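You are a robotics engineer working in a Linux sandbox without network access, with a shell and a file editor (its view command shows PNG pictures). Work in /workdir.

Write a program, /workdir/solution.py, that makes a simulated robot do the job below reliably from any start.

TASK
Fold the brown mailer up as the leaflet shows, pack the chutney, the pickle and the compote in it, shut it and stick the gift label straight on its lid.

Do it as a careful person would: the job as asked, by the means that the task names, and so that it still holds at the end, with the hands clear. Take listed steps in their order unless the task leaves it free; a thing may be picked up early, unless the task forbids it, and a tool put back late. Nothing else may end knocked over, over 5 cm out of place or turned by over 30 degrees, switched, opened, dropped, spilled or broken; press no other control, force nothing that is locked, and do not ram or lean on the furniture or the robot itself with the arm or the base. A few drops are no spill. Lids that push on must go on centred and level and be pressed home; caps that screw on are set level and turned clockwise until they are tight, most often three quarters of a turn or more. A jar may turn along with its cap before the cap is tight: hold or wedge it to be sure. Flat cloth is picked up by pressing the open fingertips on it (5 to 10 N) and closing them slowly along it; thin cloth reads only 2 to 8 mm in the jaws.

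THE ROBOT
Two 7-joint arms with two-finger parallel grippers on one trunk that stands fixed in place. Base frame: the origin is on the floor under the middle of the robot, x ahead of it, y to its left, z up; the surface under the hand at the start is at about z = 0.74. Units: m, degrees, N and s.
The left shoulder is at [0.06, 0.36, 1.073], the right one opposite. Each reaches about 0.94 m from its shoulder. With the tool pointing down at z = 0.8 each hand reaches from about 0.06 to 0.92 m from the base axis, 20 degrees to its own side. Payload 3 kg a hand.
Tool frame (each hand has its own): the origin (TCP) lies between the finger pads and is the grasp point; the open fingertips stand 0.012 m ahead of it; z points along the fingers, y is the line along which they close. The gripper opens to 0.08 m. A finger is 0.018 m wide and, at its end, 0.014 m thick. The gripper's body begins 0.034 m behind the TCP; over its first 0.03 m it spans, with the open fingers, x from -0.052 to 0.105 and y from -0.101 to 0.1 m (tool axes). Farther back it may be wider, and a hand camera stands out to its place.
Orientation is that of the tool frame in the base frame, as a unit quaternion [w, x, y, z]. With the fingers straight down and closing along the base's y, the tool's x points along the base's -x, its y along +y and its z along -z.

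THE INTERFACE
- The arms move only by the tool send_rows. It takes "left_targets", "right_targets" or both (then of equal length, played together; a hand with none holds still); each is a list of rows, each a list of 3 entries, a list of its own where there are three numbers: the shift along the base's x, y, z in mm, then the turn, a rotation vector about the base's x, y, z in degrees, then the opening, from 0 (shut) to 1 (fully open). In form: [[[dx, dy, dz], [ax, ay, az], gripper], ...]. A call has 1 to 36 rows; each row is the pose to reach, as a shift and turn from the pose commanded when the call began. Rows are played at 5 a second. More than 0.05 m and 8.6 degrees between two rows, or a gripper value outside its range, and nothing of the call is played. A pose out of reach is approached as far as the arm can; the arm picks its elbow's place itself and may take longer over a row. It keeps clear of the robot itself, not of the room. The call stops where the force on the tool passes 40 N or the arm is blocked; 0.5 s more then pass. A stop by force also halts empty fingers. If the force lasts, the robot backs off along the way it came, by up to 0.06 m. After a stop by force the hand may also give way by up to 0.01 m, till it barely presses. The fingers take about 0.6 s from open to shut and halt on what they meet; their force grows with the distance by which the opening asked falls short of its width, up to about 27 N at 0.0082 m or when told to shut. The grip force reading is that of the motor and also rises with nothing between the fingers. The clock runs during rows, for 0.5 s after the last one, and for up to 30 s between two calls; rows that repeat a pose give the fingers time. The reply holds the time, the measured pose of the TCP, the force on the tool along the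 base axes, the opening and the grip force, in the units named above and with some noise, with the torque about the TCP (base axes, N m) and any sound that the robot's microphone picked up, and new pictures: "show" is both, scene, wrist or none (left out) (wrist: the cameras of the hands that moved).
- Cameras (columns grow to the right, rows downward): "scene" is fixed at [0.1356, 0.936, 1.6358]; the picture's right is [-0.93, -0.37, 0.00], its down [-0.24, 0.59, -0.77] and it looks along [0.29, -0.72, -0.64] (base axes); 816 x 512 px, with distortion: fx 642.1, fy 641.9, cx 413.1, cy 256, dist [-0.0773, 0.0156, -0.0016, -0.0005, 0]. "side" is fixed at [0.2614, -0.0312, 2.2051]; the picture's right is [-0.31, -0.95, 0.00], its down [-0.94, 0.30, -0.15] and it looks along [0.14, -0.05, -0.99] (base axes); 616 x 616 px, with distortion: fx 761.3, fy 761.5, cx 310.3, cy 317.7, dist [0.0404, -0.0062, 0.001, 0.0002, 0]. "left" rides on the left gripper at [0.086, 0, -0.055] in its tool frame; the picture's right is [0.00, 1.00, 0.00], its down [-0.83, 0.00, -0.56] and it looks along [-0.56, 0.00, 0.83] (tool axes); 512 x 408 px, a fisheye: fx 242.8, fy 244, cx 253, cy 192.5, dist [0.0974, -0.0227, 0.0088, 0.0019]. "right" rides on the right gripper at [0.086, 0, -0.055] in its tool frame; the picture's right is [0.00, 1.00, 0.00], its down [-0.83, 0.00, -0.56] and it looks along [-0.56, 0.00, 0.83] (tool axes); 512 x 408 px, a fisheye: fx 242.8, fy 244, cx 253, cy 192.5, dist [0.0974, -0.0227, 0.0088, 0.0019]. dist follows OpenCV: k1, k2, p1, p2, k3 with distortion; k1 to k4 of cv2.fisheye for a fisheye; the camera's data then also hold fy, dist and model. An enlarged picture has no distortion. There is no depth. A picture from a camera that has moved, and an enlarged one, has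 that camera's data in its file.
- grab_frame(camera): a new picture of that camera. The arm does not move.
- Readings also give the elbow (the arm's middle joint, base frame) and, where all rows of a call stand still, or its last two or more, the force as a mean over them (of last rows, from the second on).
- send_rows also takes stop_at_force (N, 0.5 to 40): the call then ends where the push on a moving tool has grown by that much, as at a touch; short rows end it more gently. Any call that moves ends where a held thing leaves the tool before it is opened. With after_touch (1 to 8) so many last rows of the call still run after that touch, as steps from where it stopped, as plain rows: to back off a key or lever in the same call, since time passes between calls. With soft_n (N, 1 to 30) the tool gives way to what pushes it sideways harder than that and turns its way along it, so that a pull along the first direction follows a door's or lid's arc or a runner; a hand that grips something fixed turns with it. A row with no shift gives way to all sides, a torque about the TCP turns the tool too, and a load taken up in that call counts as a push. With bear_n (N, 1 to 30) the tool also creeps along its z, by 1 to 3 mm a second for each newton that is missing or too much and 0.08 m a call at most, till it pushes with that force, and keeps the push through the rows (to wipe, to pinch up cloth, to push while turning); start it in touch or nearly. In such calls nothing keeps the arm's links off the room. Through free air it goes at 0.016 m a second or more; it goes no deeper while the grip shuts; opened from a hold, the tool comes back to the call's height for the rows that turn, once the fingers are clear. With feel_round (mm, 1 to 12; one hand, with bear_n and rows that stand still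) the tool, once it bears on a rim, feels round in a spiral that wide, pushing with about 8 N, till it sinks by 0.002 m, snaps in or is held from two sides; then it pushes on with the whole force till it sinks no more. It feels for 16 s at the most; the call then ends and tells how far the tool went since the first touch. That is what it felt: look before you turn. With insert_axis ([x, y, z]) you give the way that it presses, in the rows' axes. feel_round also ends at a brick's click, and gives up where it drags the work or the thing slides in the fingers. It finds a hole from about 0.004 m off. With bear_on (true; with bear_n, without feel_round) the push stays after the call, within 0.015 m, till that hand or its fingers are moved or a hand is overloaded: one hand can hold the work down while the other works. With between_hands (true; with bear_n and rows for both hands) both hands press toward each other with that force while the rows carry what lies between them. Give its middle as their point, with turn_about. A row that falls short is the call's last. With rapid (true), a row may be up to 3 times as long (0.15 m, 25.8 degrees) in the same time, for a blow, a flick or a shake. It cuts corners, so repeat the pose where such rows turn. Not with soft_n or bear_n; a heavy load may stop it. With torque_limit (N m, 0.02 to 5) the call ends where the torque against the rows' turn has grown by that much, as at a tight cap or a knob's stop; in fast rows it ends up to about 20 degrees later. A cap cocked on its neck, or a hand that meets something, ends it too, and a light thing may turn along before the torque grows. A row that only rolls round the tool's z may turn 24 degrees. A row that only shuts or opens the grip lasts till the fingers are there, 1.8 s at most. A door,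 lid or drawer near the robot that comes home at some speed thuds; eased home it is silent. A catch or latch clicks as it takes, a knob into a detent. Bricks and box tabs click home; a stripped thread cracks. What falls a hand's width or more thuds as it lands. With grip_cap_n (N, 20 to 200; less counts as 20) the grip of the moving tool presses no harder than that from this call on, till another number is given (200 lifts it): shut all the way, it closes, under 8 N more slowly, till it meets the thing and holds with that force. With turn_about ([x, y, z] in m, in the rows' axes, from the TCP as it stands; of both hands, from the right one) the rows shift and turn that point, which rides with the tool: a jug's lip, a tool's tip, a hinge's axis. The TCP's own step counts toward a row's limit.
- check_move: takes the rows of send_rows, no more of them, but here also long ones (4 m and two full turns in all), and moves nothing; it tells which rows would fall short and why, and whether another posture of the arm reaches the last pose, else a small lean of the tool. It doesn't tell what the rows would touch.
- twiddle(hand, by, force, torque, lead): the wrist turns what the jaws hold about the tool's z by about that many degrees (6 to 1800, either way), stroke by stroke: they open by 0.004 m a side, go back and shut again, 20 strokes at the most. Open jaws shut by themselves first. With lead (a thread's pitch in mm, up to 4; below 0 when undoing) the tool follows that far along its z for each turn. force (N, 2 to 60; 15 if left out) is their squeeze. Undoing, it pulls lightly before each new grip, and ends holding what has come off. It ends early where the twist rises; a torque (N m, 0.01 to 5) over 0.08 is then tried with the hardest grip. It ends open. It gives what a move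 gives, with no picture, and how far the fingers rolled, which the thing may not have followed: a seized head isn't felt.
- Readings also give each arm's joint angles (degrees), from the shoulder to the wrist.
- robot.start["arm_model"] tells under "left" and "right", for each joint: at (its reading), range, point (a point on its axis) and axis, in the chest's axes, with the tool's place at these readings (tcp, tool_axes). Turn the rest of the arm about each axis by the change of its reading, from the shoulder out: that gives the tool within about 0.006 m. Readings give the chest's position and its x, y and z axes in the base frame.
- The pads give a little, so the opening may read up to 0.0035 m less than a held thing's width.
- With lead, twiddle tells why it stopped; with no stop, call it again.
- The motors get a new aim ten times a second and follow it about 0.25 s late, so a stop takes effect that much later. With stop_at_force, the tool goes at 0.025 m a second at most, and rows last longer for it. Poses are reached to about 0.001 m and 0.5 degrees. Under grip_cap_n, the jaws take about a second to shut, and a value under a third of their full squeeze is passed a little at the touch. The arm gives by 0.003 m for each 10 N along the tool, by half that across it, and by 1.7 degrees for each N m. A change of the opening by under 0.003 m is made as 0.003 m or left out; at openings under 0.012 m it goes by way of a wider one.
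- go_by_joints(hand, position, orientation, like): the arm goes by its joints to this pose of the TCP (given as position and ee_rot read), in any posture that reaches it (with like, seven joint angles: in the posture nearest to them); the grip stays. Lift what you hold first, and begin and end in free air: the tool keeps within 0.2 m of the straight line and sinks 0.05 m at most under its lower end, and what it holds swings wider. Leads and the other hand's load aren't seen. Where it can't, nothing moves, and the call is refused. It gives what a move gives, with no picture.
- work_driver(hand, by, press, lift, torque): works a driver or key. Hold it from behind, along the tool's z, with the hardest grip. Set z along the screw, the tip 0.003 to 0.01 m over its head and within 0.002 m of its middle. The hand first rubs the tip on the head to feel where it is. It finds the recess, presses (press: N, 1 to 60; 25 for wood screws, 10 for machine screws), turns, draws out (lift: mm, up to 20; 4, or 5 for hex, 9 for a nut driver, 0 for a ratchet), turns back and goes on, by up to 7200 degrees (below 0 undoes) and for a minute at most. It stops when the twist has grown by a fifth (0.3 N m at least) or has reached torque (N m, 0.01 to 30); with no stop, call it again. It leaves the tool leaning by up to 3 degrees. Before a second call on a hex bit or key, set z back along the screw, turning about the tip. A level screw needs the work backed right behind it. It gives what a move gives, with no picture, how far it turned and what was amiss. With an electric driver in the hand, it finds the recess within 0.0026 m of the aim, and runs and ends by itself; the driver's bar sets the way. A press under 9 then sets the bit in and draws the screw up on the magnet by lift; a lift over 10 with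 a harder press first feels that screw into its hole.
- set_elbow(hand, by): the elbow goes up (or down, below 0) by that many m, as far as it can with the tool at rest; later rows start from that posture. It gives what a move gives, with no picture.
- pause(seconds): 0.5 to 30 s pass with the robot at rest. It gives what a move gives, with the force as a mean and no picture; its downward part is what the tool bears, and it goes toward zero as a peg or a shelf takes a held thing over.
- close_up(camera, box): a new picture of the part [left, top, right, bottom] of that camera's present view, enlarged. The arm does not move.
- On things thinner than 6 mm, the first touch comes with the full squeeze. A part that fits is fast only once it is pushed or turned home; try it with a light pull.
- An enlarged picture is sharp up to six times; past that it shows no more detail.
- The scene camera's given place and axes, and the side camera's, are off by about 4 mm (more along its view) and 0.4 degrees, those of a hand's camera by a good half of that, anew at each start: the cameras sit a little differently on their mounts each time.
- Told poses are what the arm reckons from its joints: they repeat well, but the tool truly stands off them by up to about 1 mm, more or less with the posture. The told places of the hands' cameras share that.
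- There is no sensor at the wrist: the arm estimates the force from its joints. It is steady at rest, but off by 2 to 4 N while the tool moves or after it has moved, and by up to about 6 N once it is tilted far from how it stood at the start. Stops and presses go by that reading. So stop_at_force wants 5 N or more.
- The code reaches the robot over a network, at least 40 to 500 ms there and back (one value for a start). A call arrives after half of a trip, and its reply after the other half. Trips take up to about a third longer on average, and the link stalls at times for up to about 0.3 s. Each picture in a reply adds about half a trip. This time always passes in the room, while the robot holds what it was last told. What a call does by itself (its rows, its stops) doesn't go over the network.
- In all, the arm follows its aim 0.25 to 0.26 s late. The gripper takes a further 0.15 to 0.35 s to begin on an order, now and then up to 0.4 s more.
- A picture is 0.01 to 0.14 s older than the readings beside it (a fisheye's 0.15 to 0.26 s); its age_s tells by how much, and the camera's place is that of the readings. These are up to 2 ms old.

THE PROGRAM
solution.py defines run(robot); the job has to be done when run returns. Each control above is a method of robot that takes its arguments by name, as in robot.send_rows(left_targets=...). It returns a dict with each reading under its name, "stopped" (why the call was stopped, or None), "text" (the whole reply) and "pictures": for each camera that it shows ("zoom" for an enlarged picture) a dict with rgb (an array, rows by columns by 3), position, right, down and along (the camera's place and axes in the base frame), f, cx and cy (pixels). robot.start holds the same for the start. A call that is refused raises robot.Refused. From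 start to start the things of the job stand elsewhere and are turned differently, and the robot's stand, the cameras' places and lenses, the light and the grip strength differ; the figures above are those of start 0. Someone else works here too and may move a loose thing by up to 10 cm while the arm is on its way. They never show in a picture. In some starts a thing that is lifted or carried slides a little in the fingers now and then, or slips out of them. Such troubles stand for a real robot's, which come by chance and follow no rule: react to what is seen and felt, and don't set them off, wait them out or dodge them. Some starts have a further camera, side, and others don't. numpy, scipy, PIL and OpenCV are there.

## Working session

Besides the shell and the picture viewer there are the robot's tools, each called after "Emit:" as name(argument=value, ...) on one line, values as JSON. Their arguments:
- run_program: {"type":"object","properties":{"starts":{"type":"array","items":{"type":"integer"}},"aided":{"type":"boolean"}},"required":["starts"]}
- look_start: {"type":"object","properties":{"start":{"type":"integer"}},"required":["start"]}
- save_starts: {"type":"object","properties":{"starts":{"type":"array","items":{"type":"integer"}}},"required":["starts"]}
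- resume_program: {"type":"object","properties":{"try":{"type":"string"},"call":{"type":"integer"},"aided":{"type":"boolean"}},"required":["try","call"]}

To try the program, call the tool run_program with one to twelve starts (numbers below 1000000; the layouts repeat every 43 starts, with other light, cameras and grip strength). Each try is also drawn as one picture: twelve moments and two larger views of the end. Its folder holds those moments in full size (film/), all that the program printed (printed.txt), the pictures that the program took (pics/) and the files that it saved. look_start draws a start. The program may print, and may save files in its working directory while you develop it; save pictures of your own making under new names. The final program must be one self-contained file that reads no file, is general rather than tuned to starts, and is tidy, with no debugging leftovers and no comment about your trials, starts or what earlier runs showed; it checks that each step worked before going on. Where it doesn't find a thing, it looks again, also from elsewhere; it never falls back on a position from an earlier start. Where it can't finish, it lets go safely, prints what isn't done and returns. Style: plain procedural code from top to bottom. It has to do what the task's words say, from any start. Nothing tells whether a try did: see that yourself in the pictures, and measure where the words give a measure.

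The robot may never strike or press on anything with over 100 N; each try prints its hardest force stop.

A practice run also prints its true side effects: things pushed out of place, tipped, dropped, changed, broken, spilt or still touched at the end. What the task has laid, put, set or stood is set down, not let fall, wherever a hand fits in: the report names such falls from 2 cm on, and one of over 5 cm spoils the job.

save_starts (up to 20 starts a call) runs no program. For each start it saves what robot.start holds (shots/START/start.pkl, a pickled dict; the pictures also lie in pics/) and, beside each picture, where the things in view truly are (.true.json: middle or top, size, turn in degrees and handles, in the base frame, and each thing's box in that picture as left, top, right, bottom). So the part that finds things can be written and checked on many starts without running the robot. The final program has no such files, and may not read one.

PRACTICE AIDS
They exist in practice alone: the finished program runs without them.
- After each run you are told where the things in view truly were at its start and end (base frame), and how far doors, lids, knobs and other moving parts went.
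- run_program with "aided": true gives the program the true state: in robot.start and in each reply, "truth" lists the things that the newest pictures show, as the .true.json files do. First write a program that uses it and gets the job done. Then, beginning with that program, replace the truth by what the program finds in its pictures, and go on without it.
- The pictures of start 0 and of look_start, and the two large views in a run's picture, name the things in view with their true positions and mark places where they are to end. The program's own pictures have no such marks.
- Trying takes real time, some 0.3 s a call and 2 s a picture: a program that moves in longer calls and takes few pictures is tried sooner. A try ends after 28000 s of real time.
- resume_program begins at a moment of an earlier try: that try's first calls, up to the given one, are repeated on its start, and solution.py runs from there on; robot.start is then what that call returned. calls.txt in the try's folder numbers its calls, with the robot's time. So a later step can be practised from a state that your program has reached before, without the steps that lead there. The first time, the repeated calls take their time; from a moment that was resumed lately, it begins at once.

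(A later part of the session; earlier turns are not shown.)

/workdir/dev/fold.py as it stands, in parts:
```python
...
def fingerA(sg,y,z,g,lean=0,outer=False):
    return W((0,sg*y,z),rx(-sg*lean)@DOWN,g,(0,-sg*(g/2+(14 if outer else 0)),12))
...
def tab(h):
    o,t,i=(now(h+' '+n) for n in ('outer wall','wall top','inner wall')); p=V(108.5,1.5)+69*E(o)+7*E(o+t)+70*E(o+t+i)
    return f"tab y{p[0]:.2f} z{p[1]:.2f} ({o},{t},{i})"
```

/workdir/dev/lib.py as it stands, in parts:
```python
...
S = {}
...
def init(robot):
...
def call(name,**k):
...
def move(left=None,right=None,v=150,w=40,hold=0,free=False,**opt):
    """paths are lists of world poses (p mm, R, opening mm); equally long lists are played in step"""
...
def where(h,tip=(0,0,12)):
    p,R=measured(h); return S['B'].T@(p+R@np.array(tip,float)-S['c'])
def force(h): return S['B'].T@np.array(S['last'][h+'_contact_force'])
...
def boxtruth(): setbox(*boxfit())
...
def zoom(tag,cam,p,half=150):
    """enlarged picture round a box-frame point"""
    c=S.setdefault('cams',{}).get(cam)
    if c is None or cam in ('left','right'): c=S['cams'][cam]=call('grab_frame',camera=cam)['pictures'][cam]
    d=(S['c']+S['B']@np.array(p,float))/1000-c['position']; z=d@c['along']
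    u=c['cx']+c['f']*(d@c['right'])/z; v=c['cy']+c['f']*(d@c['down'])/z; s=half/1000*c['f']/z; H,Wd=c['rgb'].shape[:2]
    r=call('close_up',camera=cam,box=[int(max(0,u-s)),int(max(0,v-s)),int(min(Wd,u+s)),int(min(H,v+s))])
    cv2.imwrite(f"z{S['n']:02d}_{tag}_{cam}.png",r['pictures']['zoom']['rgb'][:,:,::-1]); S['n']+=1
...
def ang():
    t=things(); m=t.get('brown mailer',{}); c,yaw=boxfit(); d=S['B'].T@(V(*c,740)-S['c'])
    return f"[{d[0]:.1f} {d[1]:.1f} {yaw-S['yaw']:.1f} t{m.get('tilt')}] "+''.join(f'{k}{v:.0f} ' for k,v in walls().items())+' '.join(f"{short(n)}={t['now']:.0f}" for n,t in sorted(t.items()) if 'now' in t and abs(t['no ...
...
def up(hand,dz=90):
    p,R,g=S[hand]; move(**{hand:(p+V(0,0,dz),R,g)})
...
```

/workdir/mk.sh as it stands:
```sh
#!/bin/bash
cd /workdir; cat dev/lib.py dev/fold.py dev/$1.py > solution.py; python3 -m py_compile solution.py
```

```bash
cd /workdir; cat dev/lib.py; echo ------; cat dev/fold.py; echo ------; cat dev/e18.py; echo -----; cat dev/e19.py; echo -----; cat dev/e20.py
```

```text
import numpy as np, cv2, pickle, json
from scipy.spatial.transform import Rotation as Rot, Slerp
np.set_printoptions(precision=1, suppress=True, linewidth=200)
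S = {}
DOWN = np.diag([-1.0, 1.0, -1.0])
def rv(v): return Rot.from_rotvec(np.radians(v)).as_matrix()
def rx(a): return rv([a,0,0])
def ry(a): return rv([0,a,0])
def rz(a): return rv([0,0,a])
def sind(a): return np.sin(np.radians(a))
def cosd(a): return np.cos(np.radians(a))
def V(*a): return np.array(a,float)
def measured(h):
    r=S['last']; q=r[h+'_ee_rot']
    return np.array(r[h+'_position'])*1000, Rot.from_quat([q[1],q[2],q[3],q[0]]).as_matrix()
def sync(h):
    p,R=measured(h); S[h]=(p,R,S[h][2])
def init(robot):
    S['robot']=robot; S['last']=robot.start; S['n']=0
    st=robot.start if 'arm_model' in robot.start else pickle.load(open('/workdir/shots/12/start.pkl','rb'))
    S['model']=st['arm_model']; S['chest']=(np.array(robot.start['chest position'])*1000,np.array(robot.start['chest axes']).T)
    for h in ('left','right'):
        p,R=measured(h); S[h]=(p,R,robot.start[h+'_opening']*1000)
    if robot.start['time_s']>0:
        import glob
        best=(2.0,None)
        for f in sorted(glob.glob('/workdir/runs/*/state.jsonl')):
            for l in open(f):
                j=json.loads(l); e=sum(np.linalg.norm(measured(h)[0]-j['m'][h]) for h in ('left','right'))+abs(j['t']-robot.start['time_s'])*0.2
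                if e<best[0]: best=(e,j)
        print('resume match',best[0])
        if best[1]:
            for h in ('left','right'): S[h]=(np.array(best[1][h][0]),np.array(best[1][h][1]),best[1][h][2])
            if best[1]['c']: setbox(best[1]['c'],best[1]['yaw'])
def savestate():
    with open('state.jsonl','a') as f: f.write(json.dumps({'t':S['last']['time_s'],'m':{h:measured(h)[0].tolist() for h in ('left','right')},'c':S['c'].tolist() if 'c' in S else None,'yaw':S.get('yaw'),**{h:[S[h][0].tolist(),S[h][1].tolist(),float(S[h][2])] for h in ('left','right')}})+'\n')
def call(name,**k):
    r=getattr(S['robot'],name)(**k)
    if 'left_position' in r:
        S['last']=r
        if name=='send_rows':
            with open('log.jsonl','a') as f: f.write(json.dumps({'k':k,'r':{a:b for a,b in r.items() if a not in('pictures','text','truth')},'truth':r.get('truth')},default=str)+'\n')
        for l in r['text'].split('\n'):
            if 'sound' in l or 'heard' in l or 'click' in l or 'thud' in l: print('  SOUND',l)
    if 'truth' in r: S['truth']=r['truth']
    return r
def steps(a,b,v,w):
    return max(np.linalg.norm(b[0]-a[0])/(v*0.2), np.degrees(Rot.from_matrix(b[1]@a[1].T).magnitude())/(w*0.2),1e-3)
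def blend(a,b,t):
    d=Rot.from_matrix(b[1]@a[1].T).as_rotvec()
    return a[0]+(b[0]-a[0])*t, Rot.from_rotvec(d*t).as_matrix()@a[1], a[2]+(b[2]-a[2])*t
def move(left=None,right=None,v=150,w=40,hold=0,free=False,**opt):
    """paths are lists of world poses (p mm, R, opening mm); equally long lists are played in step"""
    paths={h:(p if isinstance(p,list) else [p]) for h,p in (('left',left),('right',right)) if p is not None}
    n=max(len(p) for p in paths.values())
    paths={h:[S[h]]+p+[p[-1]]*(n-len(p)) for h,p in paths.items()}
    rows={h:[] for h in paths}
    for i in range(n):
        m=int(np.ceil(max(steps(p[i],p[i+1],v,w) for p in paths.values())))
        for h,p in paths.items(): rows[h]+=[blend(p[i],p[i+1],(j+1)/m) for j in range(m)]
    for h in rows: rows[h]+=[rows[h][-1]]*hold
    N=len(rows[h])
    for i in range(0,N,36):
        k={}
        for h in rows:
            p0,R0,_=S[h]
            k[h+'_targets']=[[(p-p0).round(3).tolist(),np.degrees(Rot.from_matrix(R@R0.T).as_rotvec()).round(3).tolist(),float(np.clip(g/80,0,1))] for p,R,g in rows[h][i:i+36]]
        before={h:S[h] for h in rows}
        r=call('send_rows',**k,**opt)
        for h in rows: S[h]=rows[h][i:i+36][-1]
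        bad=[l for l in r['text'].split('\n') if 'out of reach' in l]
        if bad:
            print('  SHORT',bad)
            for h in rows:
                if any(l.startswith(h) for l in bad): sync(h)
        if r['stopped']:
            if 'stop_at_force' not in opt: print('  STOP',r['stopped'][:90])
            sync('left'); sync('right'); savestate()
            return r
    for h in rows:
        e=measured(h)[0]-S[h][0]
        if np.linalg.norm(e)>16 and 'bear_n' not in opt: print('  off',h,e, [l for l in r['text'].split('\n') if ':' not in l or 'short' in l])
        if free or 'bear_n' in opt: sync(h)
    savestate()
    return r
def setbox(c,yaw): S['c']=V(c[0],c[1],740); S['yaw']=yaw; S['B']=rz(yaw)
def W(p,R=None,g=0,tip=(0,0,12)):
    """pose whose tool point `tip` is at box-frame point p"""
    R=S['B']@(DOWN if R is None else R)
    return S['c']+S['B']@np.array(p,float)-R@np.array(tip,float), R, g
def where(h,tip=(0,0,12)):
    p,R=measured(h); return S['B'].T@(p+R@np.array(tip,float)-S['c'])
def force(h): return S['B'].T@np.array(S['last'][h+'_contact_force'])
def things():
    t=S['truth']; t=t['things'] if isinstance(t,dict) else t
    return {x['name']:x for x in t}
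PIV={'':(0,0),' back wall':(66.5,0),' front wall':(-66.5,0),' left outer wall':(0,108.4),' right outer wall':(0,-108.4)}
FLAT={' lid':(135.4,0),' tuck flap':(265.2,0),' left wall top':(0,177.4),' right wall top':(0,-177.4),' left inner wall':(0,184.2),' right inner wall':(0,-184.2),' left back ear':(101.7,105),' right back ear':(101.7,-105),' left front ear':(-101.7,105),' right front ear':(-101.7,-105),' left lid wing':(198.7,97),' right lid wing':(198.7,-97)}
def boxfit():
    t=things(); A=[];Bw=[]
    for n,p in {**PIV,**FLAT}.items():
        x=t.get('brown mailer'+n)
        if x is None: continue
        q=x.get('pivot',x['centre'])
        if n in FLAT and q[2]>0.7425: continue
        A.append(p); Bw.append(np.array(q[:2])*1000)
    A=np.array(A,float); Bw=np.array(Bw); m=t.get('brown mailer')
    a=A-A.mean(0); b=Bw-Bw.mean(0); sn=(a[:,0]*b[:,1]-a[:,1]*b[:,0]).sum(); cs=(a*b).sum()
    if m: sn+=3000*sind(m['yaw']+90); cs+=3000*cosd(m['yaw']+90)
    yaw=np.degrees(np.arctan2(sn,cs))
    return Bw.mean(0)-rz(yaw)[:2,:2]@A.mean(0),yaw
def boxtruth(): setbox(*boxfit())
def short(n): return {'back wall':'BACK','front wall':'FRONT','lid':'LID','tuck flap':'TUCK'}.get(n[13:]) or ''.join(w[0] for w in n.split()[2:])
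def report(tag,cams=('side','scene'),save=True):
    d={}
    for c in cams:
        r=call('grab_frame',camera=c); d.update(things())
        if save: cv2.imwrite(f"v{S['n']:02d}_{tag}_{c}.png",r['pictures'][c]['rgb'][:,:,::-1])
    S['n']+=1; S['seen']=d
    m=d.get('brown mailer',{})
    if m: m=((S['B'].T@(np.array(m['centre'])*1000-S['c'])).round(0).tolist(),round(m['yaw']+90-S['yaw']),m['tilt'])
    print(tag,'t=%.0f'%S['last']['time_s'],m,' '.join(f"{short(n)}={t['now']:.0f}" for n,t in sorted(d.items()) if 'now' in t and abs(t['now'])>0.5),'| L',where('left'),force('left'),'R',where('right'),force('right'))
def zoom(tag,cam,p,half=150):
    """enlarged picture round a box-frame point"""
    c=S.setdefault('cams',{}).get(cam)
    if c is None or cam in ('left','right'): c=S['cams'][cam]=call('grab_frame',camera=cam)['pictures'][cam]
    d=(S['c']+S['B']@np.array(p,float))/1000-c['position']; z=d@c['along']
    u=c['cx']+c['f']*(d@c['right'])/z; v=c['cy']+c['f']*(d@c['down'])/z; s=half/1000*c['f']/z; H,Wd=c['rgb'].shape[:2]
    r=call('close_up',camera=cam,box=[int(max(0,u-s)),int(max(0,v-s)),int(min(Wd,u+s)),int(min(H,v+s))])
    cv2.imwrite(f"z{S['n']:02d}_{tag}_{cam}.png",r['pictures']['zoom']['rgb'][:,:,::-1]); S['n']+=1
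def press(h,n):
    r=move(**{h:S[h]},hold=8,bear_n=n,bear_on=True); return r
def walls():
    t=things(); o={}
    for key,names,sx in (('B',('left back ear','right back ear'),1),('F',('left front ear','right front ear'),-1),('L',('left lid wing','right lid wing'),1)):
        for n in names:
            x=t.get('brown mailer '+n)
            if x:
                a=S['B'].T@np.array(x['axis'])*(1 if n[0]=='l' else -1)*sx; o[key]=np.degrees(np.arctan2(a[2],a[0]*sx))
    return o
def ang():
    t=things(); m=t.get('brown mailer',{}); c,yaw=boxfit(); d=S['B'].T@(V(*c,740)-S['c'])
    return f"[{d[0]:.1f} {d[1]:.1f} {yaw-S['yaw']:.1f} t{m.get('tilt')}] "+''.join(f'{k}{v:.0f} ' for k,v in walls().items())+' '.join(f"{short(n)}={t['now']:.0f}" for n,t in sorted(t.items()) if 'now' in t and abs(t['now'])>1.5 and not ('ear' in n and abs(t['now']-90.5)<2))
def flapframe(h,u,R0):
    """h hinge point (box frame), u outward unit vector, R0 upright hand"""
    u=np.array(u,float); ax=np.cross(u,[0,0,1]); sg=np.sign(R0[:,1]@u)
    def pose(s,z,rho=0,g=80):
        return W(V(h[0],h[1],0)+u*s+V(0,0,z),rv(ax*rho)@R0,g,(0,sg*g/2,12))
    return pose
def arc(pose,a,r,rho=0,g=80):
    return pose(r*cosd(a)+1.5*sind(a),1.5+r*sind(a)-1.5*cosd(a),rho,g)
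def clearview():
    move(left=(V(400,420,1100),DOWN,80),right=(V(400,-450,1100),DOWN,80)); call('grab_frame',camera='side')
def pic(tag,c):
    r=call('grab_frame',camera=c); cv2.imwrite(f"v{S['n']:02d}_{tag}_{c}.png",r['pictures'][c]['rgb'][:,:,::-1]); S['n']+=1
def hold(hand,x,y,lean=12,z=-3):
    sg=1 if hand=='left' else -1; R=rx(-sg*lean)@rz(-90*sg)@DOWN
    move(**{hand:W((x,y,100),R,80)}); move(**{hand:W((x,y,10),R,80)}); move(**{hand:W((x,y,z),R,80)},v=25)
def up(hand,dz=90):
    p,R,g=S[hand]; move(**{hand:(p+V(0,0,dz),R,g)})
def E(a): return V(cosd(a),sind(a))
def Nn(a): return V(sind(a),-cosd(a))
def chain(th,sm,d): return V(0,1.5)+69*E(th)+7*E(th+sm/2)+d*E(th+sm)+1.5*Nn(th+sm)
def liftpath(pose,L,cut=4,s0=0,top=54,t=-3.5):
    r=L-cut
    return [pose(s0+r*cosd(a),0.2+r*sind(a),t) for a in np.arange(6,top+1,6)]
def toedge(hand,pose,L,cut=4,t=-3.5):
    move(**{hand:[pose(L+8,110,t),pose(L+8,6,t)]}); f0=force(hand); move(**{hand:[pose(L+6,0.2,t),pose(L-cut,0.2,t)]},v=25)
    print('  edge',force(hand)-f0)
def stage1(hand,pose,L,top=66):
    toedge(hand,pose,L); move(**{hand:liftpath(pose,L,4,0,top)}); print('  lift',force(hand),ang())
    move(**{hand:[pose(L*cosd(top)+6,L*sind(top)+6,-3.5),pose(L+6,L*sind(top),-10),pose(L+8,12,-20)]}); print('  rest',ang())
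def stage2(pose,L,top,rend=48,lend=0):
    path=[]
    for a in np.arange(20,66,7.5):    # edge rides on the pad
        ln=20; e=V(0,1.5)+L*E(a)+1.5*Nn(a); h=np.interp(a,[20,65],[17,12])
        path.append(pose(*(e-h*E(90-ln)),-ln))
    for a in list(np.arange(75,top,10))+[top]:
        path.append(arc(pose,a,np.interp(a,[70,110],[L-12,rend]),np.interp(a,[70,130],[-20,lend])))
    return path
from scipy.optimize import least_squares
def armfk(h,q):
    m=S['model'][h]; R=np.eye(3); t=np.zeros(3); pts=[]
    for a,p,d in zip(m['axis'],m['point'],np.array(q)-m['at']):
        p=np.array(p)*1000; pts.append(R@p+t); T=rv(np.array(a)*d); t=t+R@(p-T@p); R=R@T
    C=S['chest'][1]
    return S['chest'][0]+C@(R@(np.array(m['tcp'])*1000)+t), C@R@np.array(m['tool_axes']).T, S['chest'][0]+np.array(pts)@C.T
def swivel(h,pts):
    u=pts[5]-pts[1]; u/=np.linalg.norm(u); e=pts[3]-pts[1]; side=np.cross([0,0,1],u); side/=np.linalg.norm(side)
    return np.degrees(np.arctan2(e@side,e@np.cross(u,side)))*(1 if h=='left' else -1)
def ik(h,pose,sw,q0=None):
    lo,hi=np.array(S['model'][h]['range']).T
    def res(q):
        p,R,pts=armfk(h,q)
        return np.r_[p-pose[0],np.degrees(Rot.from_matrix(R@pose[1].T).as_rotvec())*3,(swivel(h,pts)-sw)*0.2]
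    sg=1 if h=='left' else -1; best=None
    for j7 in ((-135,-45,45) if q0 is None else (0,)):
        r=least_squares(res,V(0,25,-10*sg,130,0,25,j7) if q0 is None else q0,bounds=(lo+3,hi-3),max_nfev=60)
        if best is None or r.cost<best.cost-1e-3: best=r
    return best.x,np.sqrt(2*best.cost)
def posture(h,sw=30,pose=None):
    pose=pose or S[h]; q,e=ik(h,pose,sw); x,y,z,w=Rot.from_matrix(pose[1]).as_quat()
    r=call('go_by_joints',hand=h,position=(pose[0]/1000).tolist(),orientation=[w,x,y,z],like=q.tolist())
    S[h]=(pose[0],pose[1],S[h][2]); savestate(); print('posture',h,q.round(),round(e,1),joints(h))
def joints(h):
    q=np.array(S['last'][h+'_joint angles']); return f"q{q.round().astype(int)} sw{swivel(h,armfk(h,q)[2]):.0f}"
------
SG={'left':1,'right':-1}
def go(hand,pose,z=140,**k):
    """up, across, down to pose; z is the TCP's height over the table"""
    p,R,g=S[hand]; q=pose[0]; h=max(740+z,q[2])
    path=[(V(p[0],p[1],max(h,p[2])),R,g),(V(q[0],q[1],h),pose[1],pose[2]),pose]
    return move(**{hand:path},v=220,**k)
def bear(hand,n,f0):
    for _ in range(3):
        e=n-(force(hand)[2]-f0)
        if abs(e)<3: break
        p,R,g=S[hand]; move(**{hand:(p-V(0,0,np.clip(e/3,-6,6)),R,g)},v=30)
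def holdat(hand,x,y,lean=12,R=None,z=-3,g=80):
    sg=SG[hand]; R=rx(-sg*lean)@(rz(-90*sg)@DOWN if R is None else R)
    go(hand,W((x,y,12),R,g)); f0=force(hand)[2]; move(**{hand:W((x,y,z),R,g)},v=30); bear(hand,28,f0); boxtruth()
def focus(x0,x1,y0,y1,cam='side'):
    if 'cam'+cam not in S: S['cam'+cam]=call('grab_frame',camera=cam)['pictures'][cam]
    c=S['cam'+cam]; P=np.array([(S['c']+S['B']@V(x,y,0))/1000-c['position'] for x in (x0,x1) for y in (y0,y1)])
    z=P@c['along']; u=c['cx']+c['f']*(P@c['right'])/z; v=c['cy']+c['f']*(P@c['down'])/z
    call('close_up',camera=cam,box=[int(u.min()),int(v.min()),int(u.max()),int(v.max())]); print(' '.join(short(n) for n in things()))
def s1(hand,pose,L,top=66,cut=4,t=-3.5):
    go(hand,pose(L+8,7,t)); f0=force(hand); move(**{hand:[pose(L+6,0.2,t),pose(L-cut,0.2,t)]},v=25); f=force(hand)-f0
    move(**{hand:liftpath(pose,L,cut,0,top)}); a=ang()
    move(**{hand:[pose(L*cosd(top)+6,L*sind(top)+6,-3.5),pose(L+6,L*sind(top),-10)]}); print('s1',hand,f,a,'->',ang()); boxtruth()
def s2(hand,pose,L,top,rend=50,lend=-12,gend=30):
    path=[]
    for a in np.arange(20,66,7.5):
        e=V(0,1.5)+L*E(a)+1.5*Nn(a); h=np.interp(a,[20,65],[17,12]); path.append(pose(*(e-h*E(70)),-20))
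    def over(a): return arc(pose,a,np.interp(a,[70,110],[L-12,rend]),np.interp(a,[70,130],[-20,lend]),np.interp(a,[90,130],[80,gend]))
    path+=[over(a) for a in list(np.arange(75,top,10))+[top]]
    go(hand,pose(L+10,9,-20)); move(**{hand:path},hold=1); a=ang(); f=force(hand)
    move(**{hand:[over(a) for a in np.arange(top-10,70,-12)]+[pose(40,60,-20)]}); print('s2',hand,f,a,'->',ang()); boxtruth()
def look(tag):
    pic(tag,'scene'); pic(tag,'side')
def ch(th,sm,d): return V(108.5,1.5)+69*E(th)+7*E(th+0.13*sm)+d*E(th+sm)+1.5*Nn(th+sm)
def fingerA(sg,y,z,g,lean=0,outer=False):
    return W((0,sg*y,z),rx(-sg*lean)@DOWN,g,(0,-sg*(g/2+(14 if outer else 0)),12))
def carry(h,top=88):
    sg=SG[h]
    def pin(th,lean,g):
        q=V(108.5,1.5)+69*E(th)+7*E(th+0.13*(90+lean-th))+44*E(90+lean)
        return W((0,sg*q[0],q[1]),rx(sg*lean)@DOWN,g)
    go(h,pin(0,-4,50)); move(**{h:pin(0,-4,0)},hold=4); print('pinch',force(h),S['last'][h+'_opening'],ang())
    move(**{h:[pin(t,np.interp(t,[0,40,90],[-4,10,10]),0) for t in np.linspace(0,top,8)[1:]]}); print('carry',force(h),ang())
    move(**{h:[pin(t,10,0) for t in (75,60,45)]}); move(**{h:pin(45,10,50)},hold=2); up(h,40); print('carry rest',ang()); boxtruth()
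def claw(sg,th,dirn,d,extra=0,h=10):
    """finger A's inner corner on the inner wall, finger B's pad on the ridge"""
    a=ch(th,dirn-th,d); r=V(108.5,1.5)+73*E(th)+1.5*Nn(th); u=r-a; L=np.linalg.norm(u)
    lean=max(0,-np.degrees(np.arctan2(u[1],u[0]))+np.degrees(np.arcsin(h/L)))
    return fingerA(sg,*a,u@E(-lean)+extra,lean)

def stroke(h,sx,w0,w1,lean,keep=False):
    """pinch the ear of the back (sx=1) or front wall and turn it rigidly from w0 to w1"""
    sg=SG[h]
    def at(w,g,out=0):
        q=V(66.5,1.5)+50*E(w)+42*E(w+90); t=lean-(w-w0); q=q+out*E(90-t)
        return W((sx*q[0],sg*105,q[1]),ry(sx*t)@DOWN,g,(0,0,0))
    go(h,at(w0,40,35)); move(**{h:at(w0,40)}); move(**{h:at(w0,0)},hold=4); print('pinch',force(h),S['last'][h+'_opening'],ang())
    move(**{h:[at(w,0) for w in np.linspace(w0,w1,9)[1:]]}); print('stroke',force(h),ang())
    if keep: return
    w=0.565*w1-4
    move(**{h:[at(x,0) for x in np.linspace(w1,w,5)[1:]]}); move(**{h:at(w,40)},hold=2); move(**{h:at(w,40,45)}); print('rest',ang()); boxtruth()
def flaps(h):
    sg=SG[h]
    for x in (92,-92):
        ear=flapframe((x,sg*105),(0,sg,0),DOWN)
        s1(h,ear,62); s2(h,ear,62,178)
    s1(h,flapframe((0,sg*184.5),(0,sg,0),DOWN),66)
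def part1():
    clearview(); boxtruth()
    holdat('right',0,-215); flaps('left'); up('left'); up('right')
    holdat('left',0,160,18); flaps('right')
    stroke('right',-1,0,86,35); up('right'); up('left')
    holdat('right',0,-160,18)
    stroke('left',1,0,52,50); stroke('left',1,20,72,52); stroke('left',1,32,89,56,True)
def barpose(w,hh,lean,yaw,g=40,y=-66):
    e=V(66.5,1.5)+69*E(w)+1.5*Nn(w)
    return W((-e[0]-9*sind(yaw),y,e[1]),rz(-yaw)@ry(lean)@rz(90)@DOWN,g,(0,g/2,12-hh))
def hover(pose,z=170): return (V(pose[0][0],pose[0][1],740+z),pose[1],pose[2])
def turnabout(h,point,axis,deg,n=4):
    p,R,g=S[h]; c=S['c']+S['B']@np.array(point,float); a=S['B']@np.array(axis,float)
    return move(**{h:[(c+rv(a*t)@(p-c),rv(a*t)@R,g) for t in np.linspace(0,deg,n+1)[1:]]})
def now(n): return things()['brown mailer '+n]['now']
def prong(h,x,z,g=55,lean=78,yaw=0,depth=9,roll=0):
    """fingers lie across the ears; (x,z) is the front finger's lower inner edge in the ears' plane"""
    sg=SG[h]; R=ry(roll)@rx(-sg*lean)@rz(90*sg)@DOWN@rx(sg*yaw)
    return W((x,sg*105,z),R,g,(-9.5,sg*g/2,12-depth))
def earpt(w,s=0):
    a=64-13.5*s/28; o=37.5+24.5*s/28
    return V(-66.5-a*cosd(w)+o*sind(w),1.5+a*sind(w)+o*cosd(w))
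def dragpt(w):
    p=earpt(w,9); c=earpt(w)
    return p if w<61 else V(c[0]+9,c[1])
def prongs(h='right'):
    up(h,110); w0=walls()['F']; x,z=dragpt(w0); p=prong(h,x,z+25); p1=(p[0]+S['B']@V(0,70*SG[h],40),p[1],p[2])
    posture(h,10,p1); move(**{h:[p1,p]}); f0=force(h); boxtruth(); w0=walls()['F']; x,z=dragpt(w0)
    move(**{h:prong(h,x,z-5.5)},v=40); print('press',force(h)-f0,ang())
    move(**{h:[prong(h,*(dragpt(w)+V(0,-5.5))) for w in np.linspace(w0,90,9)[1:]]},v=60); print('drag',force(h)-f0,ang())
    x,z=dragpt(90); move(**{h:prong(h,x+5,z-6.5,g=47)},hold=3); print('close',force(h)-f0,ang())
def tab(h):
    o,t,i=(now(h+' '+n) for n in ('outer wall','wall top','inner wall')); p=V(108.5,1.5)+69*E(o)+7*E(o+t)+70*E(o+t+i)
    return f"tab y{p[0]:.2f} z{p[1]:.2f} ({o},{t},{i})"
------
def run(robot):
    init(robot); call('grab_frame',camera='side'); boxtruth(); print(ang())
    turnabout('left',(66.5,0,1.5),(0,-1,0),91-walls()['B']); print(force('left'),ang()); boxtruth()
    prongs()
    p,R,g=S['left']; move(left=(p,R,40),hold=3); up('left',70); print('up',force('right'),ang(),joints('left')); boxtruth()
    h='left'; sg=1
    s2(h,flapframe((0,sg*184.5),(0,sg,0),DOWN),66,160,lend=-16,gend=10); print(force('right'))
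    carry(h); print(force('right'))
    zoom('b','right',(0,100,60),150)
    go(h,fingerA(sg,195,100,66,40))
    move(**{h:[fingerA(sg,*ch(44,d-44,50),66,40) for d in (100,115,130,146)]}); print('A',force(h),ang())
    move(**{h:claw(sg,48,148,48)},hold=2); print('claw',force(h),ang())
    for t,d in ((65,158),(80,170),(88,185)):
        move(**{h:claw(sg,t,d,48)}); print(t,force(h),ang())
    zoom('b','right',(0,100,60),150)
    for dirn,d in ((205,46),(225,46),(243,50)):
        r=move(**{h:claw(sg,90,dirn,d)},v=60); print(dirn,force(h),ang())
        if r['stopped']: return
    zoom('b','right',(0,100,60),150)
    for g,z in ((20,33),(13,33),(0,33),(0,30),(0,27),(0,24)):
        r=move(**{h:W((0,sg*(110.5-max(g,10)/2),z),DOWN,g)},v=60,hold=2); print(g,z,force(h),S['last'][h+'_opening'],ang())
        if r['stopped']: break
    zoom('b','right',(0,100,60),150)
    p,R,_=S[h]; move(**{h:(p,R,40)},hold=3); print('open',ang()); up(h); print('end',ang())
    zoom('a','scene',(0,100,30),130); zoom('b','right',(0,100,60),150)
-----
def run(robot):
    init(robot); call('grab_frame',camera='side'); boxtruth(); print(ang(),force('right'))
    h='left'; sg=1
    s2(h,flapframe((0,sg*184.5),(0,sg,0),DOWN),66,150,lend=-25,gend=80); print(force('right'))
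    carry(h); print(force('right'))
    go(h,fingerA(sg,195,100,66,40))
    move(**{h:[fingerA(sg,*ch(44,d-44,50),66,40) for d in (100,115,130,146)]+[claw(sg,48,148,48)]*2}); print('claw',force(h),ang())
    move(**{h:[claw(sg,t,d,48) for t,d in ((65,158),(80,170),(88,185))]}); print(force(h),ang())
    move(**{h:[claw(sg,90,dirn,d) for dirn,d in ((205,46),(225,46),(243,50))]},v=60); print(force(h),ang())
    for g,z in ((20,33),(14,33),(14,29),(14,26),(14,23),(11,23),(11,20),(8,20)):
        r=move(**{h:W((0,sg*(110-max(g,10)/2),z),DOWN,g)},v=60,hold=2); print(g,z,force(h),where(h),S['last'][h+'_opening'],S['last'][h+'_grasp_force'],ang())
        if r['stopped']: break
    zoom('b','right',(0,100,60),150)
    p,R,_=S[h]; move(**{h:(p,R,40)},hold=3); print('open',ang()); up(h); print('end',ang())
    zoom('a','scene',(0,100,30),130); zoom('b','right',(0,100,60),150)
-----
def run(robot):
    init(robot); call('grab_frame',camera='side'); boxtruth(); print(ang(),force('right'))
    h='left'; sg=1
    def rep(t): print(t,force(h),where(h),S['last'][h+'_opening'],S['last'][h+'_grasp_force'],ang()[:32],tab(h))
    def push(n):
        f=force(h); p,R,g=S[h]; d=V(f[0]/6,0,np.clip((f[2]-n)/3.3,-5,5))
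        return move(**{h:(p+S['B']@d,R,g)},v=30,hold=1)
    move(**{h:W((0,105,31),DOWN,0)},v=60,hold=3); rep('sq'); yc=where(h)[1]+force(h)[1]/7
    move(**{h:W((0,yc,31),DOWN,16)},v=60,hold=2); rep('o')
    move(**{h:W((0,yc,25),DOWN,16)},v=30,hold=1); rep('p')
    turnabout(h,(0,yc,75),(sg,0,0),7,2); rep('t')
    for t,n in ((1,15),(0,24),(0,30),(-2,30),(0,35),(-2,35),(0,37)):
        if t: turnabout(h,(0,105,75),(sg,0,0),t,2)
        r=push(n); rep(t)
        if r['stopped']: break
    zoom('b','right',(0,100,30),80)
    p,R,_=S[h]; move(**{h:(p,R,40)},hold=3); print('open',ang()); up(h); print('end',ang())
```

```bash
cd /workdir; cat runs/048_start12/printed.txt; ls runs/048_start12 runs/048_start12/pics | head -40; cat runs/041_start12/printed.txt; ls view | tail -30
```

```text
resume match 0.48989794855659907
[0.0 0.0 0.0 t0] B91 F91 L90 liw=132 llw=-3 low=90 lwt=33 rbe=93 [ 1.7  1.3 18.8]
sq [ 2.1 -1.4  1.6] [  1.  105.1  31.8] 0.0105 19.6 [0.0 0.0 0.0 t0] B91 F91 L90 liw tab y98.13 z5.13 (90.5,49.6,126.3)
o [ 0.5 -2.6  0.1] [  0.3 104.5  30.9] 0.0168 1.8 [0.0 0.2 0.0 t0] B91 F91 L90 liw tab y92.77 z6.12 (90.4,45.5,125.7)
p [-1.6 -0.8 13. ] [  0.4 103.4  29.4] 0.0165 0.6 [0.0 0.2 0.0 t0] B91 F91 L90 liw tab y92.31 z6.10 (90.3,46.7,124.2)
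t [-0.1 -5.3  9. ] [  0.4 108.2  29.4] 0.0171 2.6 [0.0 0.2 0.0 t0] B91 F91 L90 liw tab y98.24 z4.94 (90.5,51.4,124.7)
1 [-0.3 -3.7 12.3] [  0.4 108.7  29.2] 0.0168 2.0 [0.0 0.2 0.0 t0] B91 F91 L90 liw tab y99.56 z4.51 (90.4,55.1,122.3)
0 [-1.7 -1.8 20.2] [  0.3 108.4  28.7] 0.0165 0.7 [0.0 0.2 0.0 t0] B91 F91 L90 liw tab y99.88 z4.03 (90.3,59.7,118.2)
0 [-3.7  0.2 29.1] [  0.6 108.2  27.9] 0.0162 0.2 [0.0 0.2 0.0 t0] B91 F91 L90 liw tab y99.63 z3.01 (89.9,69.5,108.6)
-2 [-2.7 -0.4 28. ] [  0.7 106.7  27.8] 0.0162 0.0 [0.0 0.2 0.0 t0] B91 F91 L90 liw tab y99.49 z2.99 (89.8,69.8,108.2)
0 [-2.9  1.  34.2] [  0.8 106.5  27.7] 0.0162 0.0 [0.0 0.2 0.0 t0] B91 F91 L90 liw tab y99.49 z2.98 (89.8,69.9,108.1)
-2 [-2.6  2.4 36.1] [  0.6 104.8  27.4] 0.0162 0.0 [0.0 0.2 0.0 t0] B91 F91 L90 liw tab y99.48 z2.97 (89.8,70.0,108.0)
0 [-1.   4.  36.3] [  0.6 104.7  27.4] 0.0162 0.1 [0.0 0.0 0.0 t0] B91 F91 L90 liw tab y99.48 z2.97 (89.8,70.0,108.0)
open [-0.1 0.5 -0.1 t0] B91 F91 L90 liw=102 low=89 lwt=57 rbe=93
end [-0.2 0.4 -0.2 t0] B91 F91 L90 liw=91 llw=-2 low=86 lwt=45 rbe=93 rfe=88
runs/048_start12:
calls.txt
film
film.png
log.jsonl
pics
printed.txt
solution.py
state.jsonl
z00_b_right.png

runs/048_start12/pics:
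136_side.json
136_side.png
152_right.json
152_right.png
153_zoom.json
153_zoom.png
resume match 0.48989794855659907
[0.0 0.0 0.0 t0] B91 F91 L90 liw=132 low=90 lwt=33 rbe=93 [ 1.7  1.3 18.8]
0 29 [ 1.9 -0.8  3.7] [  1.2 105.1  30.8] 0.0102 19.6 [0.0 0.0 0.0 t0] B91 F91 L90 liw=126 low=90 lwt=50 rbe=93
0 25 [-0.3  3.2 14.2] [  1.1 105.8  30.1] 0.009 27.7 [0.0 0.0 0.0 t0] B91 F91 L90 liw=123 low=90 lwt=57 rbe=93
0 21 [-2.5  5.6 25.2] [  1.1 105.8  29.9] 0.009 27.4 [0.0 0.0 0.0 t0] B91 F91 L90 liw=121 low=90 lwt=59 rbe=93
0 18 [-5.2 11.3 34.7] [  1.1 105.7  29.7] 0.009 27.7 [0.0 0.0 0.0 t0] B91 F91 L90 liw=120 low=90 lwt=60 rbe=93
9 18 [-0.5 -0.5 -0.3] [  1.5 105.2  28.9] 0.0102 6.1 [0.0 0.0 0.0 t0] B91 F91 L90 liw=123 low=90 lwt=55 rbe=93
0 18 [-3.7 11.1 30.7] [  1.6 105.7  28.5] 0.009 30.6 [0.0 0.0 0.0 t0] B91 F91 L90 liw=121 low=90 lwt=59 rbe=93
9 18 [-3.2  6.5 26.2] [  1.8 105.8  27.8] 0.0093 8.7 [0.0 0.0 0.0 t0] B91 F91 L90 liw=112 low=90 lwt=68 rbe=93
0 18 [-5.6  8.9 27.3] [  2.  105.8  27.8] 0.009 30.1 [0.0 0.0 0.0 t0] B91 F91 L90 liw=112 low=90 lwt=68 rbe=93
time_s: 236.1
left_position: [0.4413, 0.0521, 0.7798]
left_ee_rot: [0.004, -0.099, 0.995, -0.001]
left_contact_force: [-7.2, 7.6, 27.3]
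left_mean force: [-7.28, 7.62, 27.33]
left_torque: [0.17, -0.39, -0.04]
left_opening: 0.009
left_grasp_force: 30.1
left_joint angles: [78.7, 30.8, -33.9, 135.0, 42.8, 24.4, 20.0]
left_elbow: [0.148, 0.1531, 1.3091]
right_position: [0.4865, -0.1553, 0.8146]
right_ee_rot: [-0.482, 0.493, 0.6, 0.407]
right_contact_force: [2.6, 1.4, 17.7]
right_mean force: [2.52, 1.48, 17.67]
right_torque: [0.02, -0.13, 0.0]
right_opening: 0.0474
right_grasp_force: 1.0
right_joint angles: [-27.4, 39.7, 29.6, 129.6, 66.8, 65.4, 19.8]
right_elbow: [0.307, -0.4419, 1.27]
left joints allow a turn about the tool's z of: [300.0, -110.0]
chest position: [-0.0009, 0.0002, 1.073]
chest axes: [[1.0, 0.0, 0.0008], [0.0, 1.0, -0.0002], [-0.0008, 0.0002, 1.0]]
open [0.7 -0.1 -0.2 t0] B91 F91 L90 liw=103 low=90 lwt=58 rbe=93
end [0.7 -0.1 -0.2 t0] B91 F91 L90 liw=93 low=86 lwt=46 rbe=93 rfe=88
bf.png
leaf.png
m.png
ortho_all.png
side_all.png
```

View /workdir/start0/pics/000_scene.png

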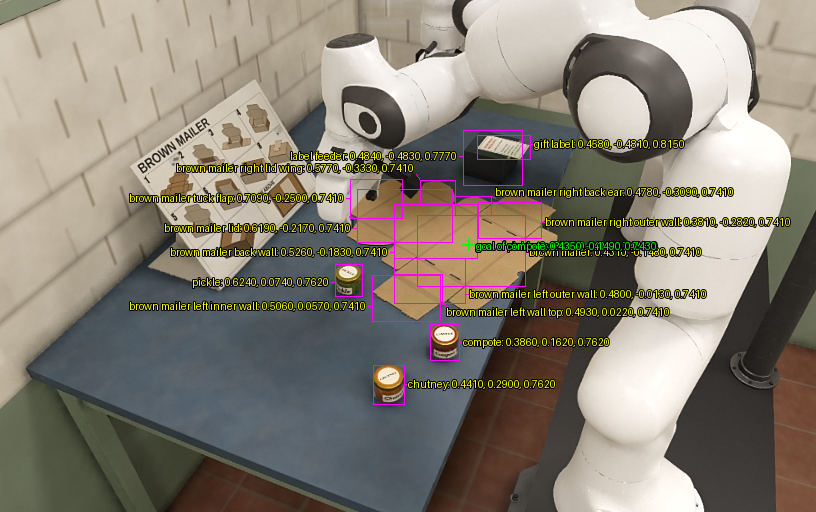

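View /workdir/runs/048_start12/z00_b_right.png

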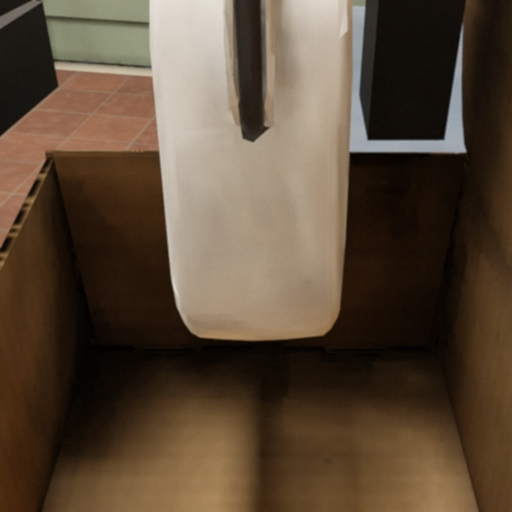

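View /workdir/view/leaf.png

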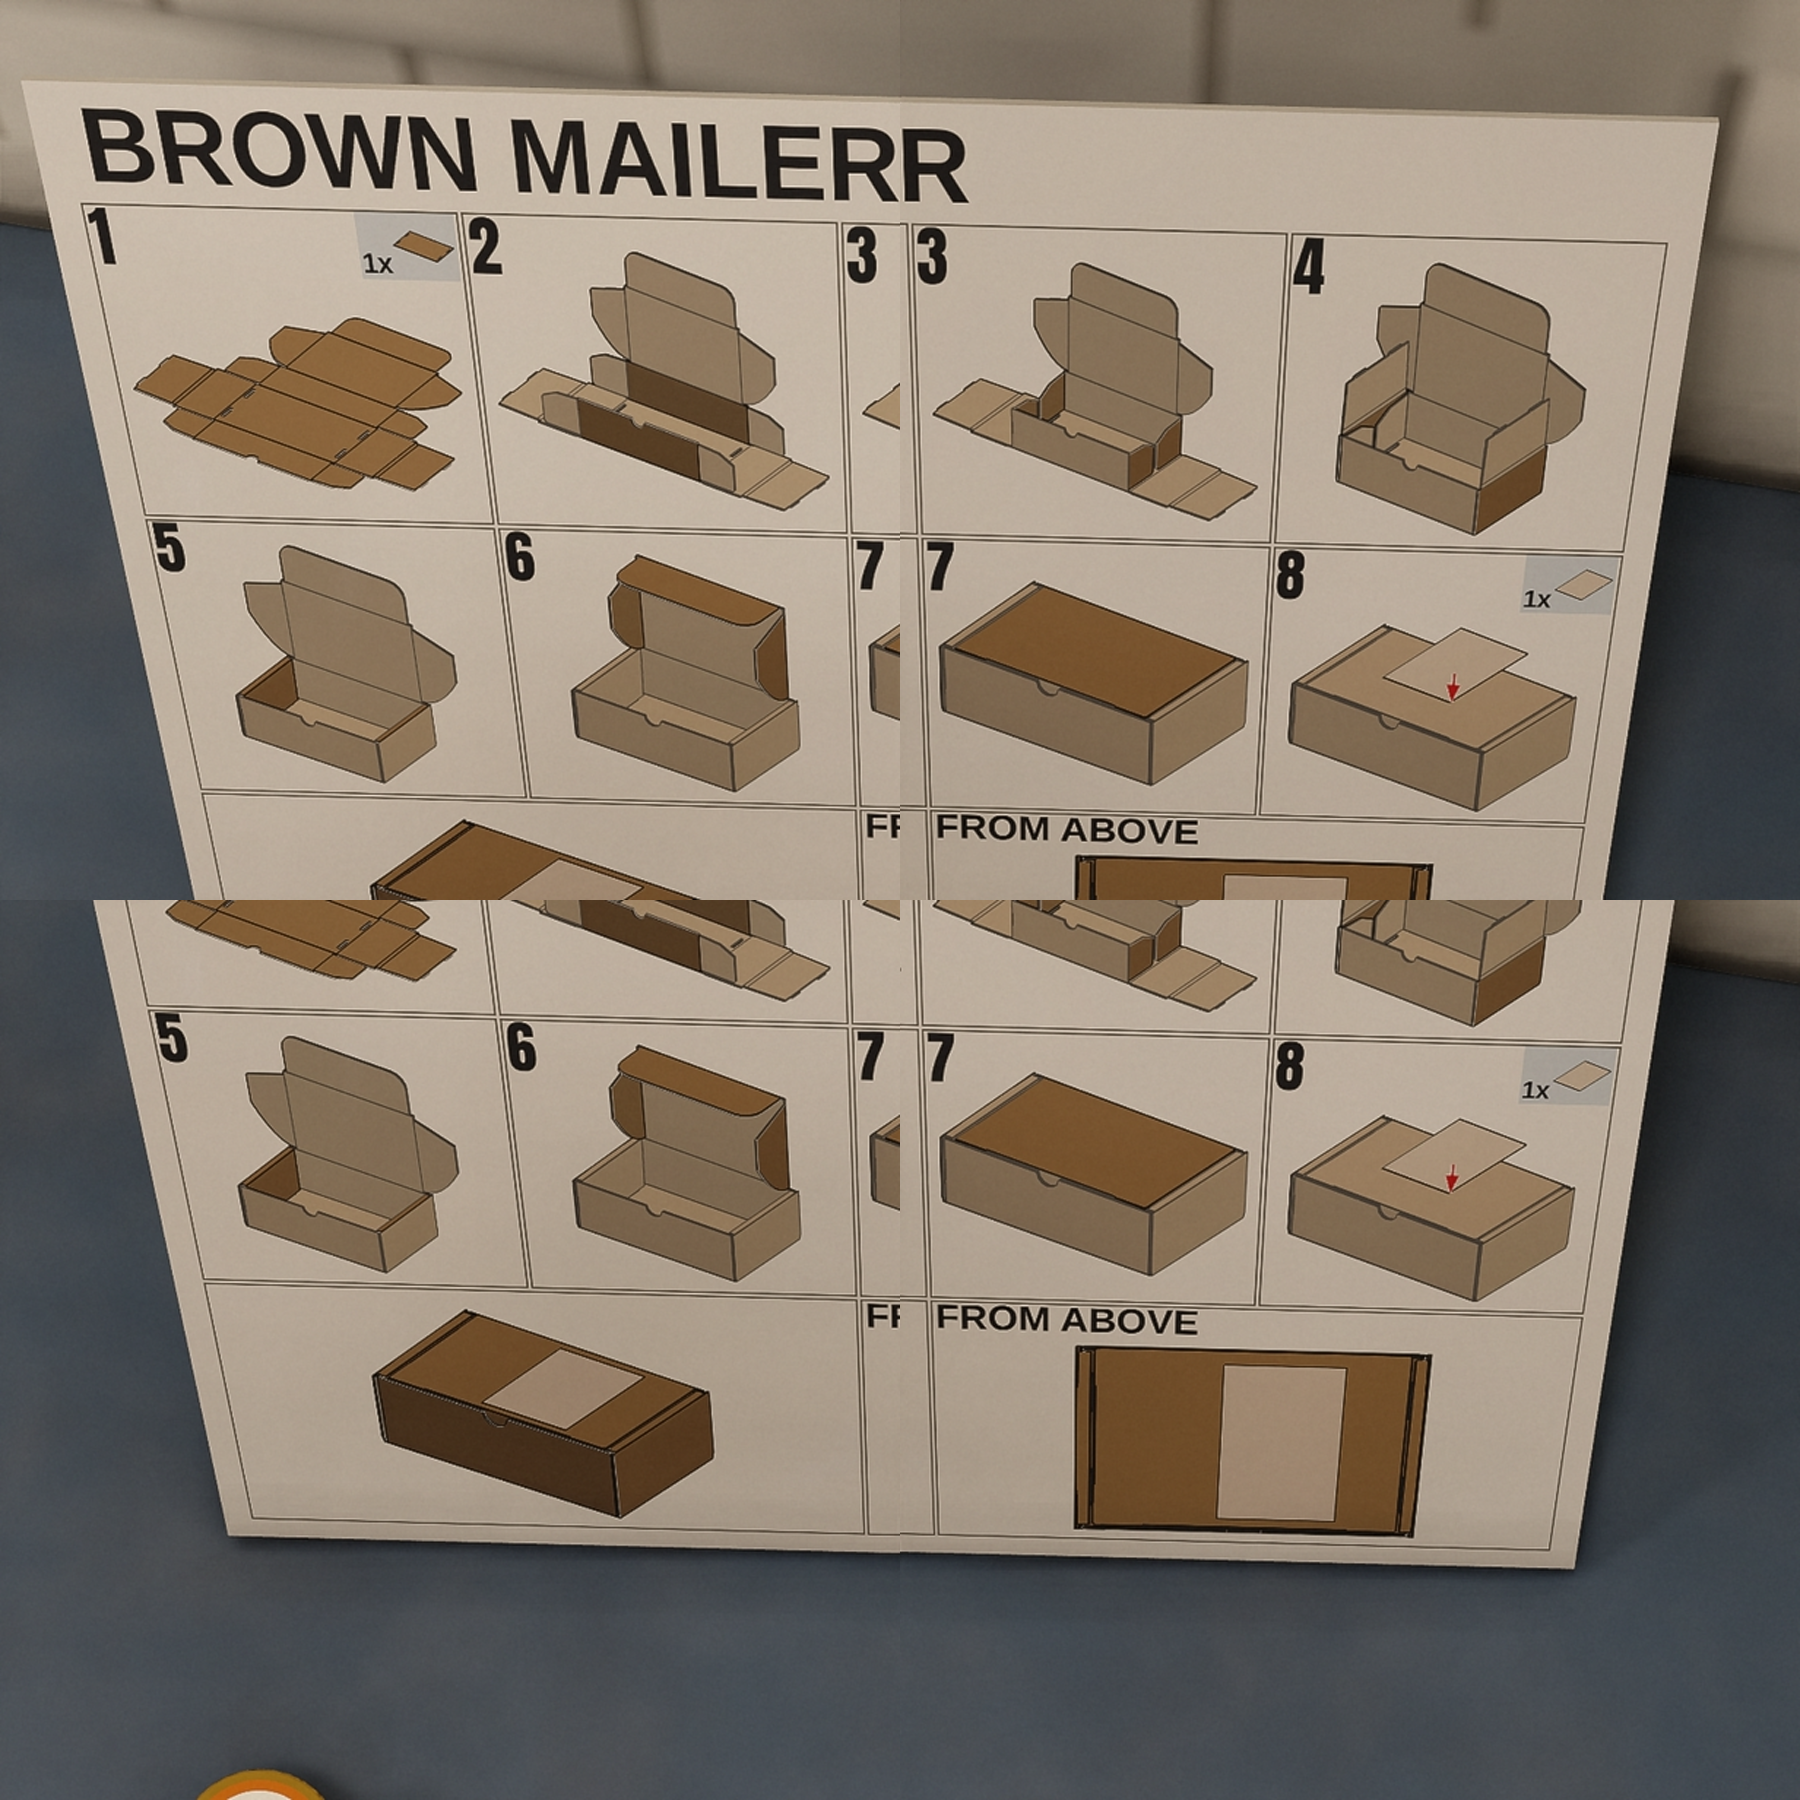

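```bash
cd /workdir; cat > dev/e21.py <<'EOF'
def run(robot):
    init(robot); call('grab_frame',camera='side'); boxtruth(); print(ang(),force('right'))
    h='left'; sg=1
    def rep(t): print(t,force(h),where(h),ang()[:32],tab(h))
    for y,z in ((99,35),(101,35),(102.5,35),(103.5,35),(103.5,30),(103.5,27),(103.5,24),(103,22),(102.5,20),(102,19),(102,18),(102,17)):
        r=move(**{h:fingerA(sg,y,z,26)},v=40,hold=1); rep((y,z))
        if r['stopped']: break
    zoom('b','right',(0,100,30),80)
    p,R,_=S[h]; move(**{h:fingerA(sg,92,35,40)},hold=3); print('open',ang()); up(h); print('end',ang())
EOF
./mk.sh e21
```

```text
(no output)
```

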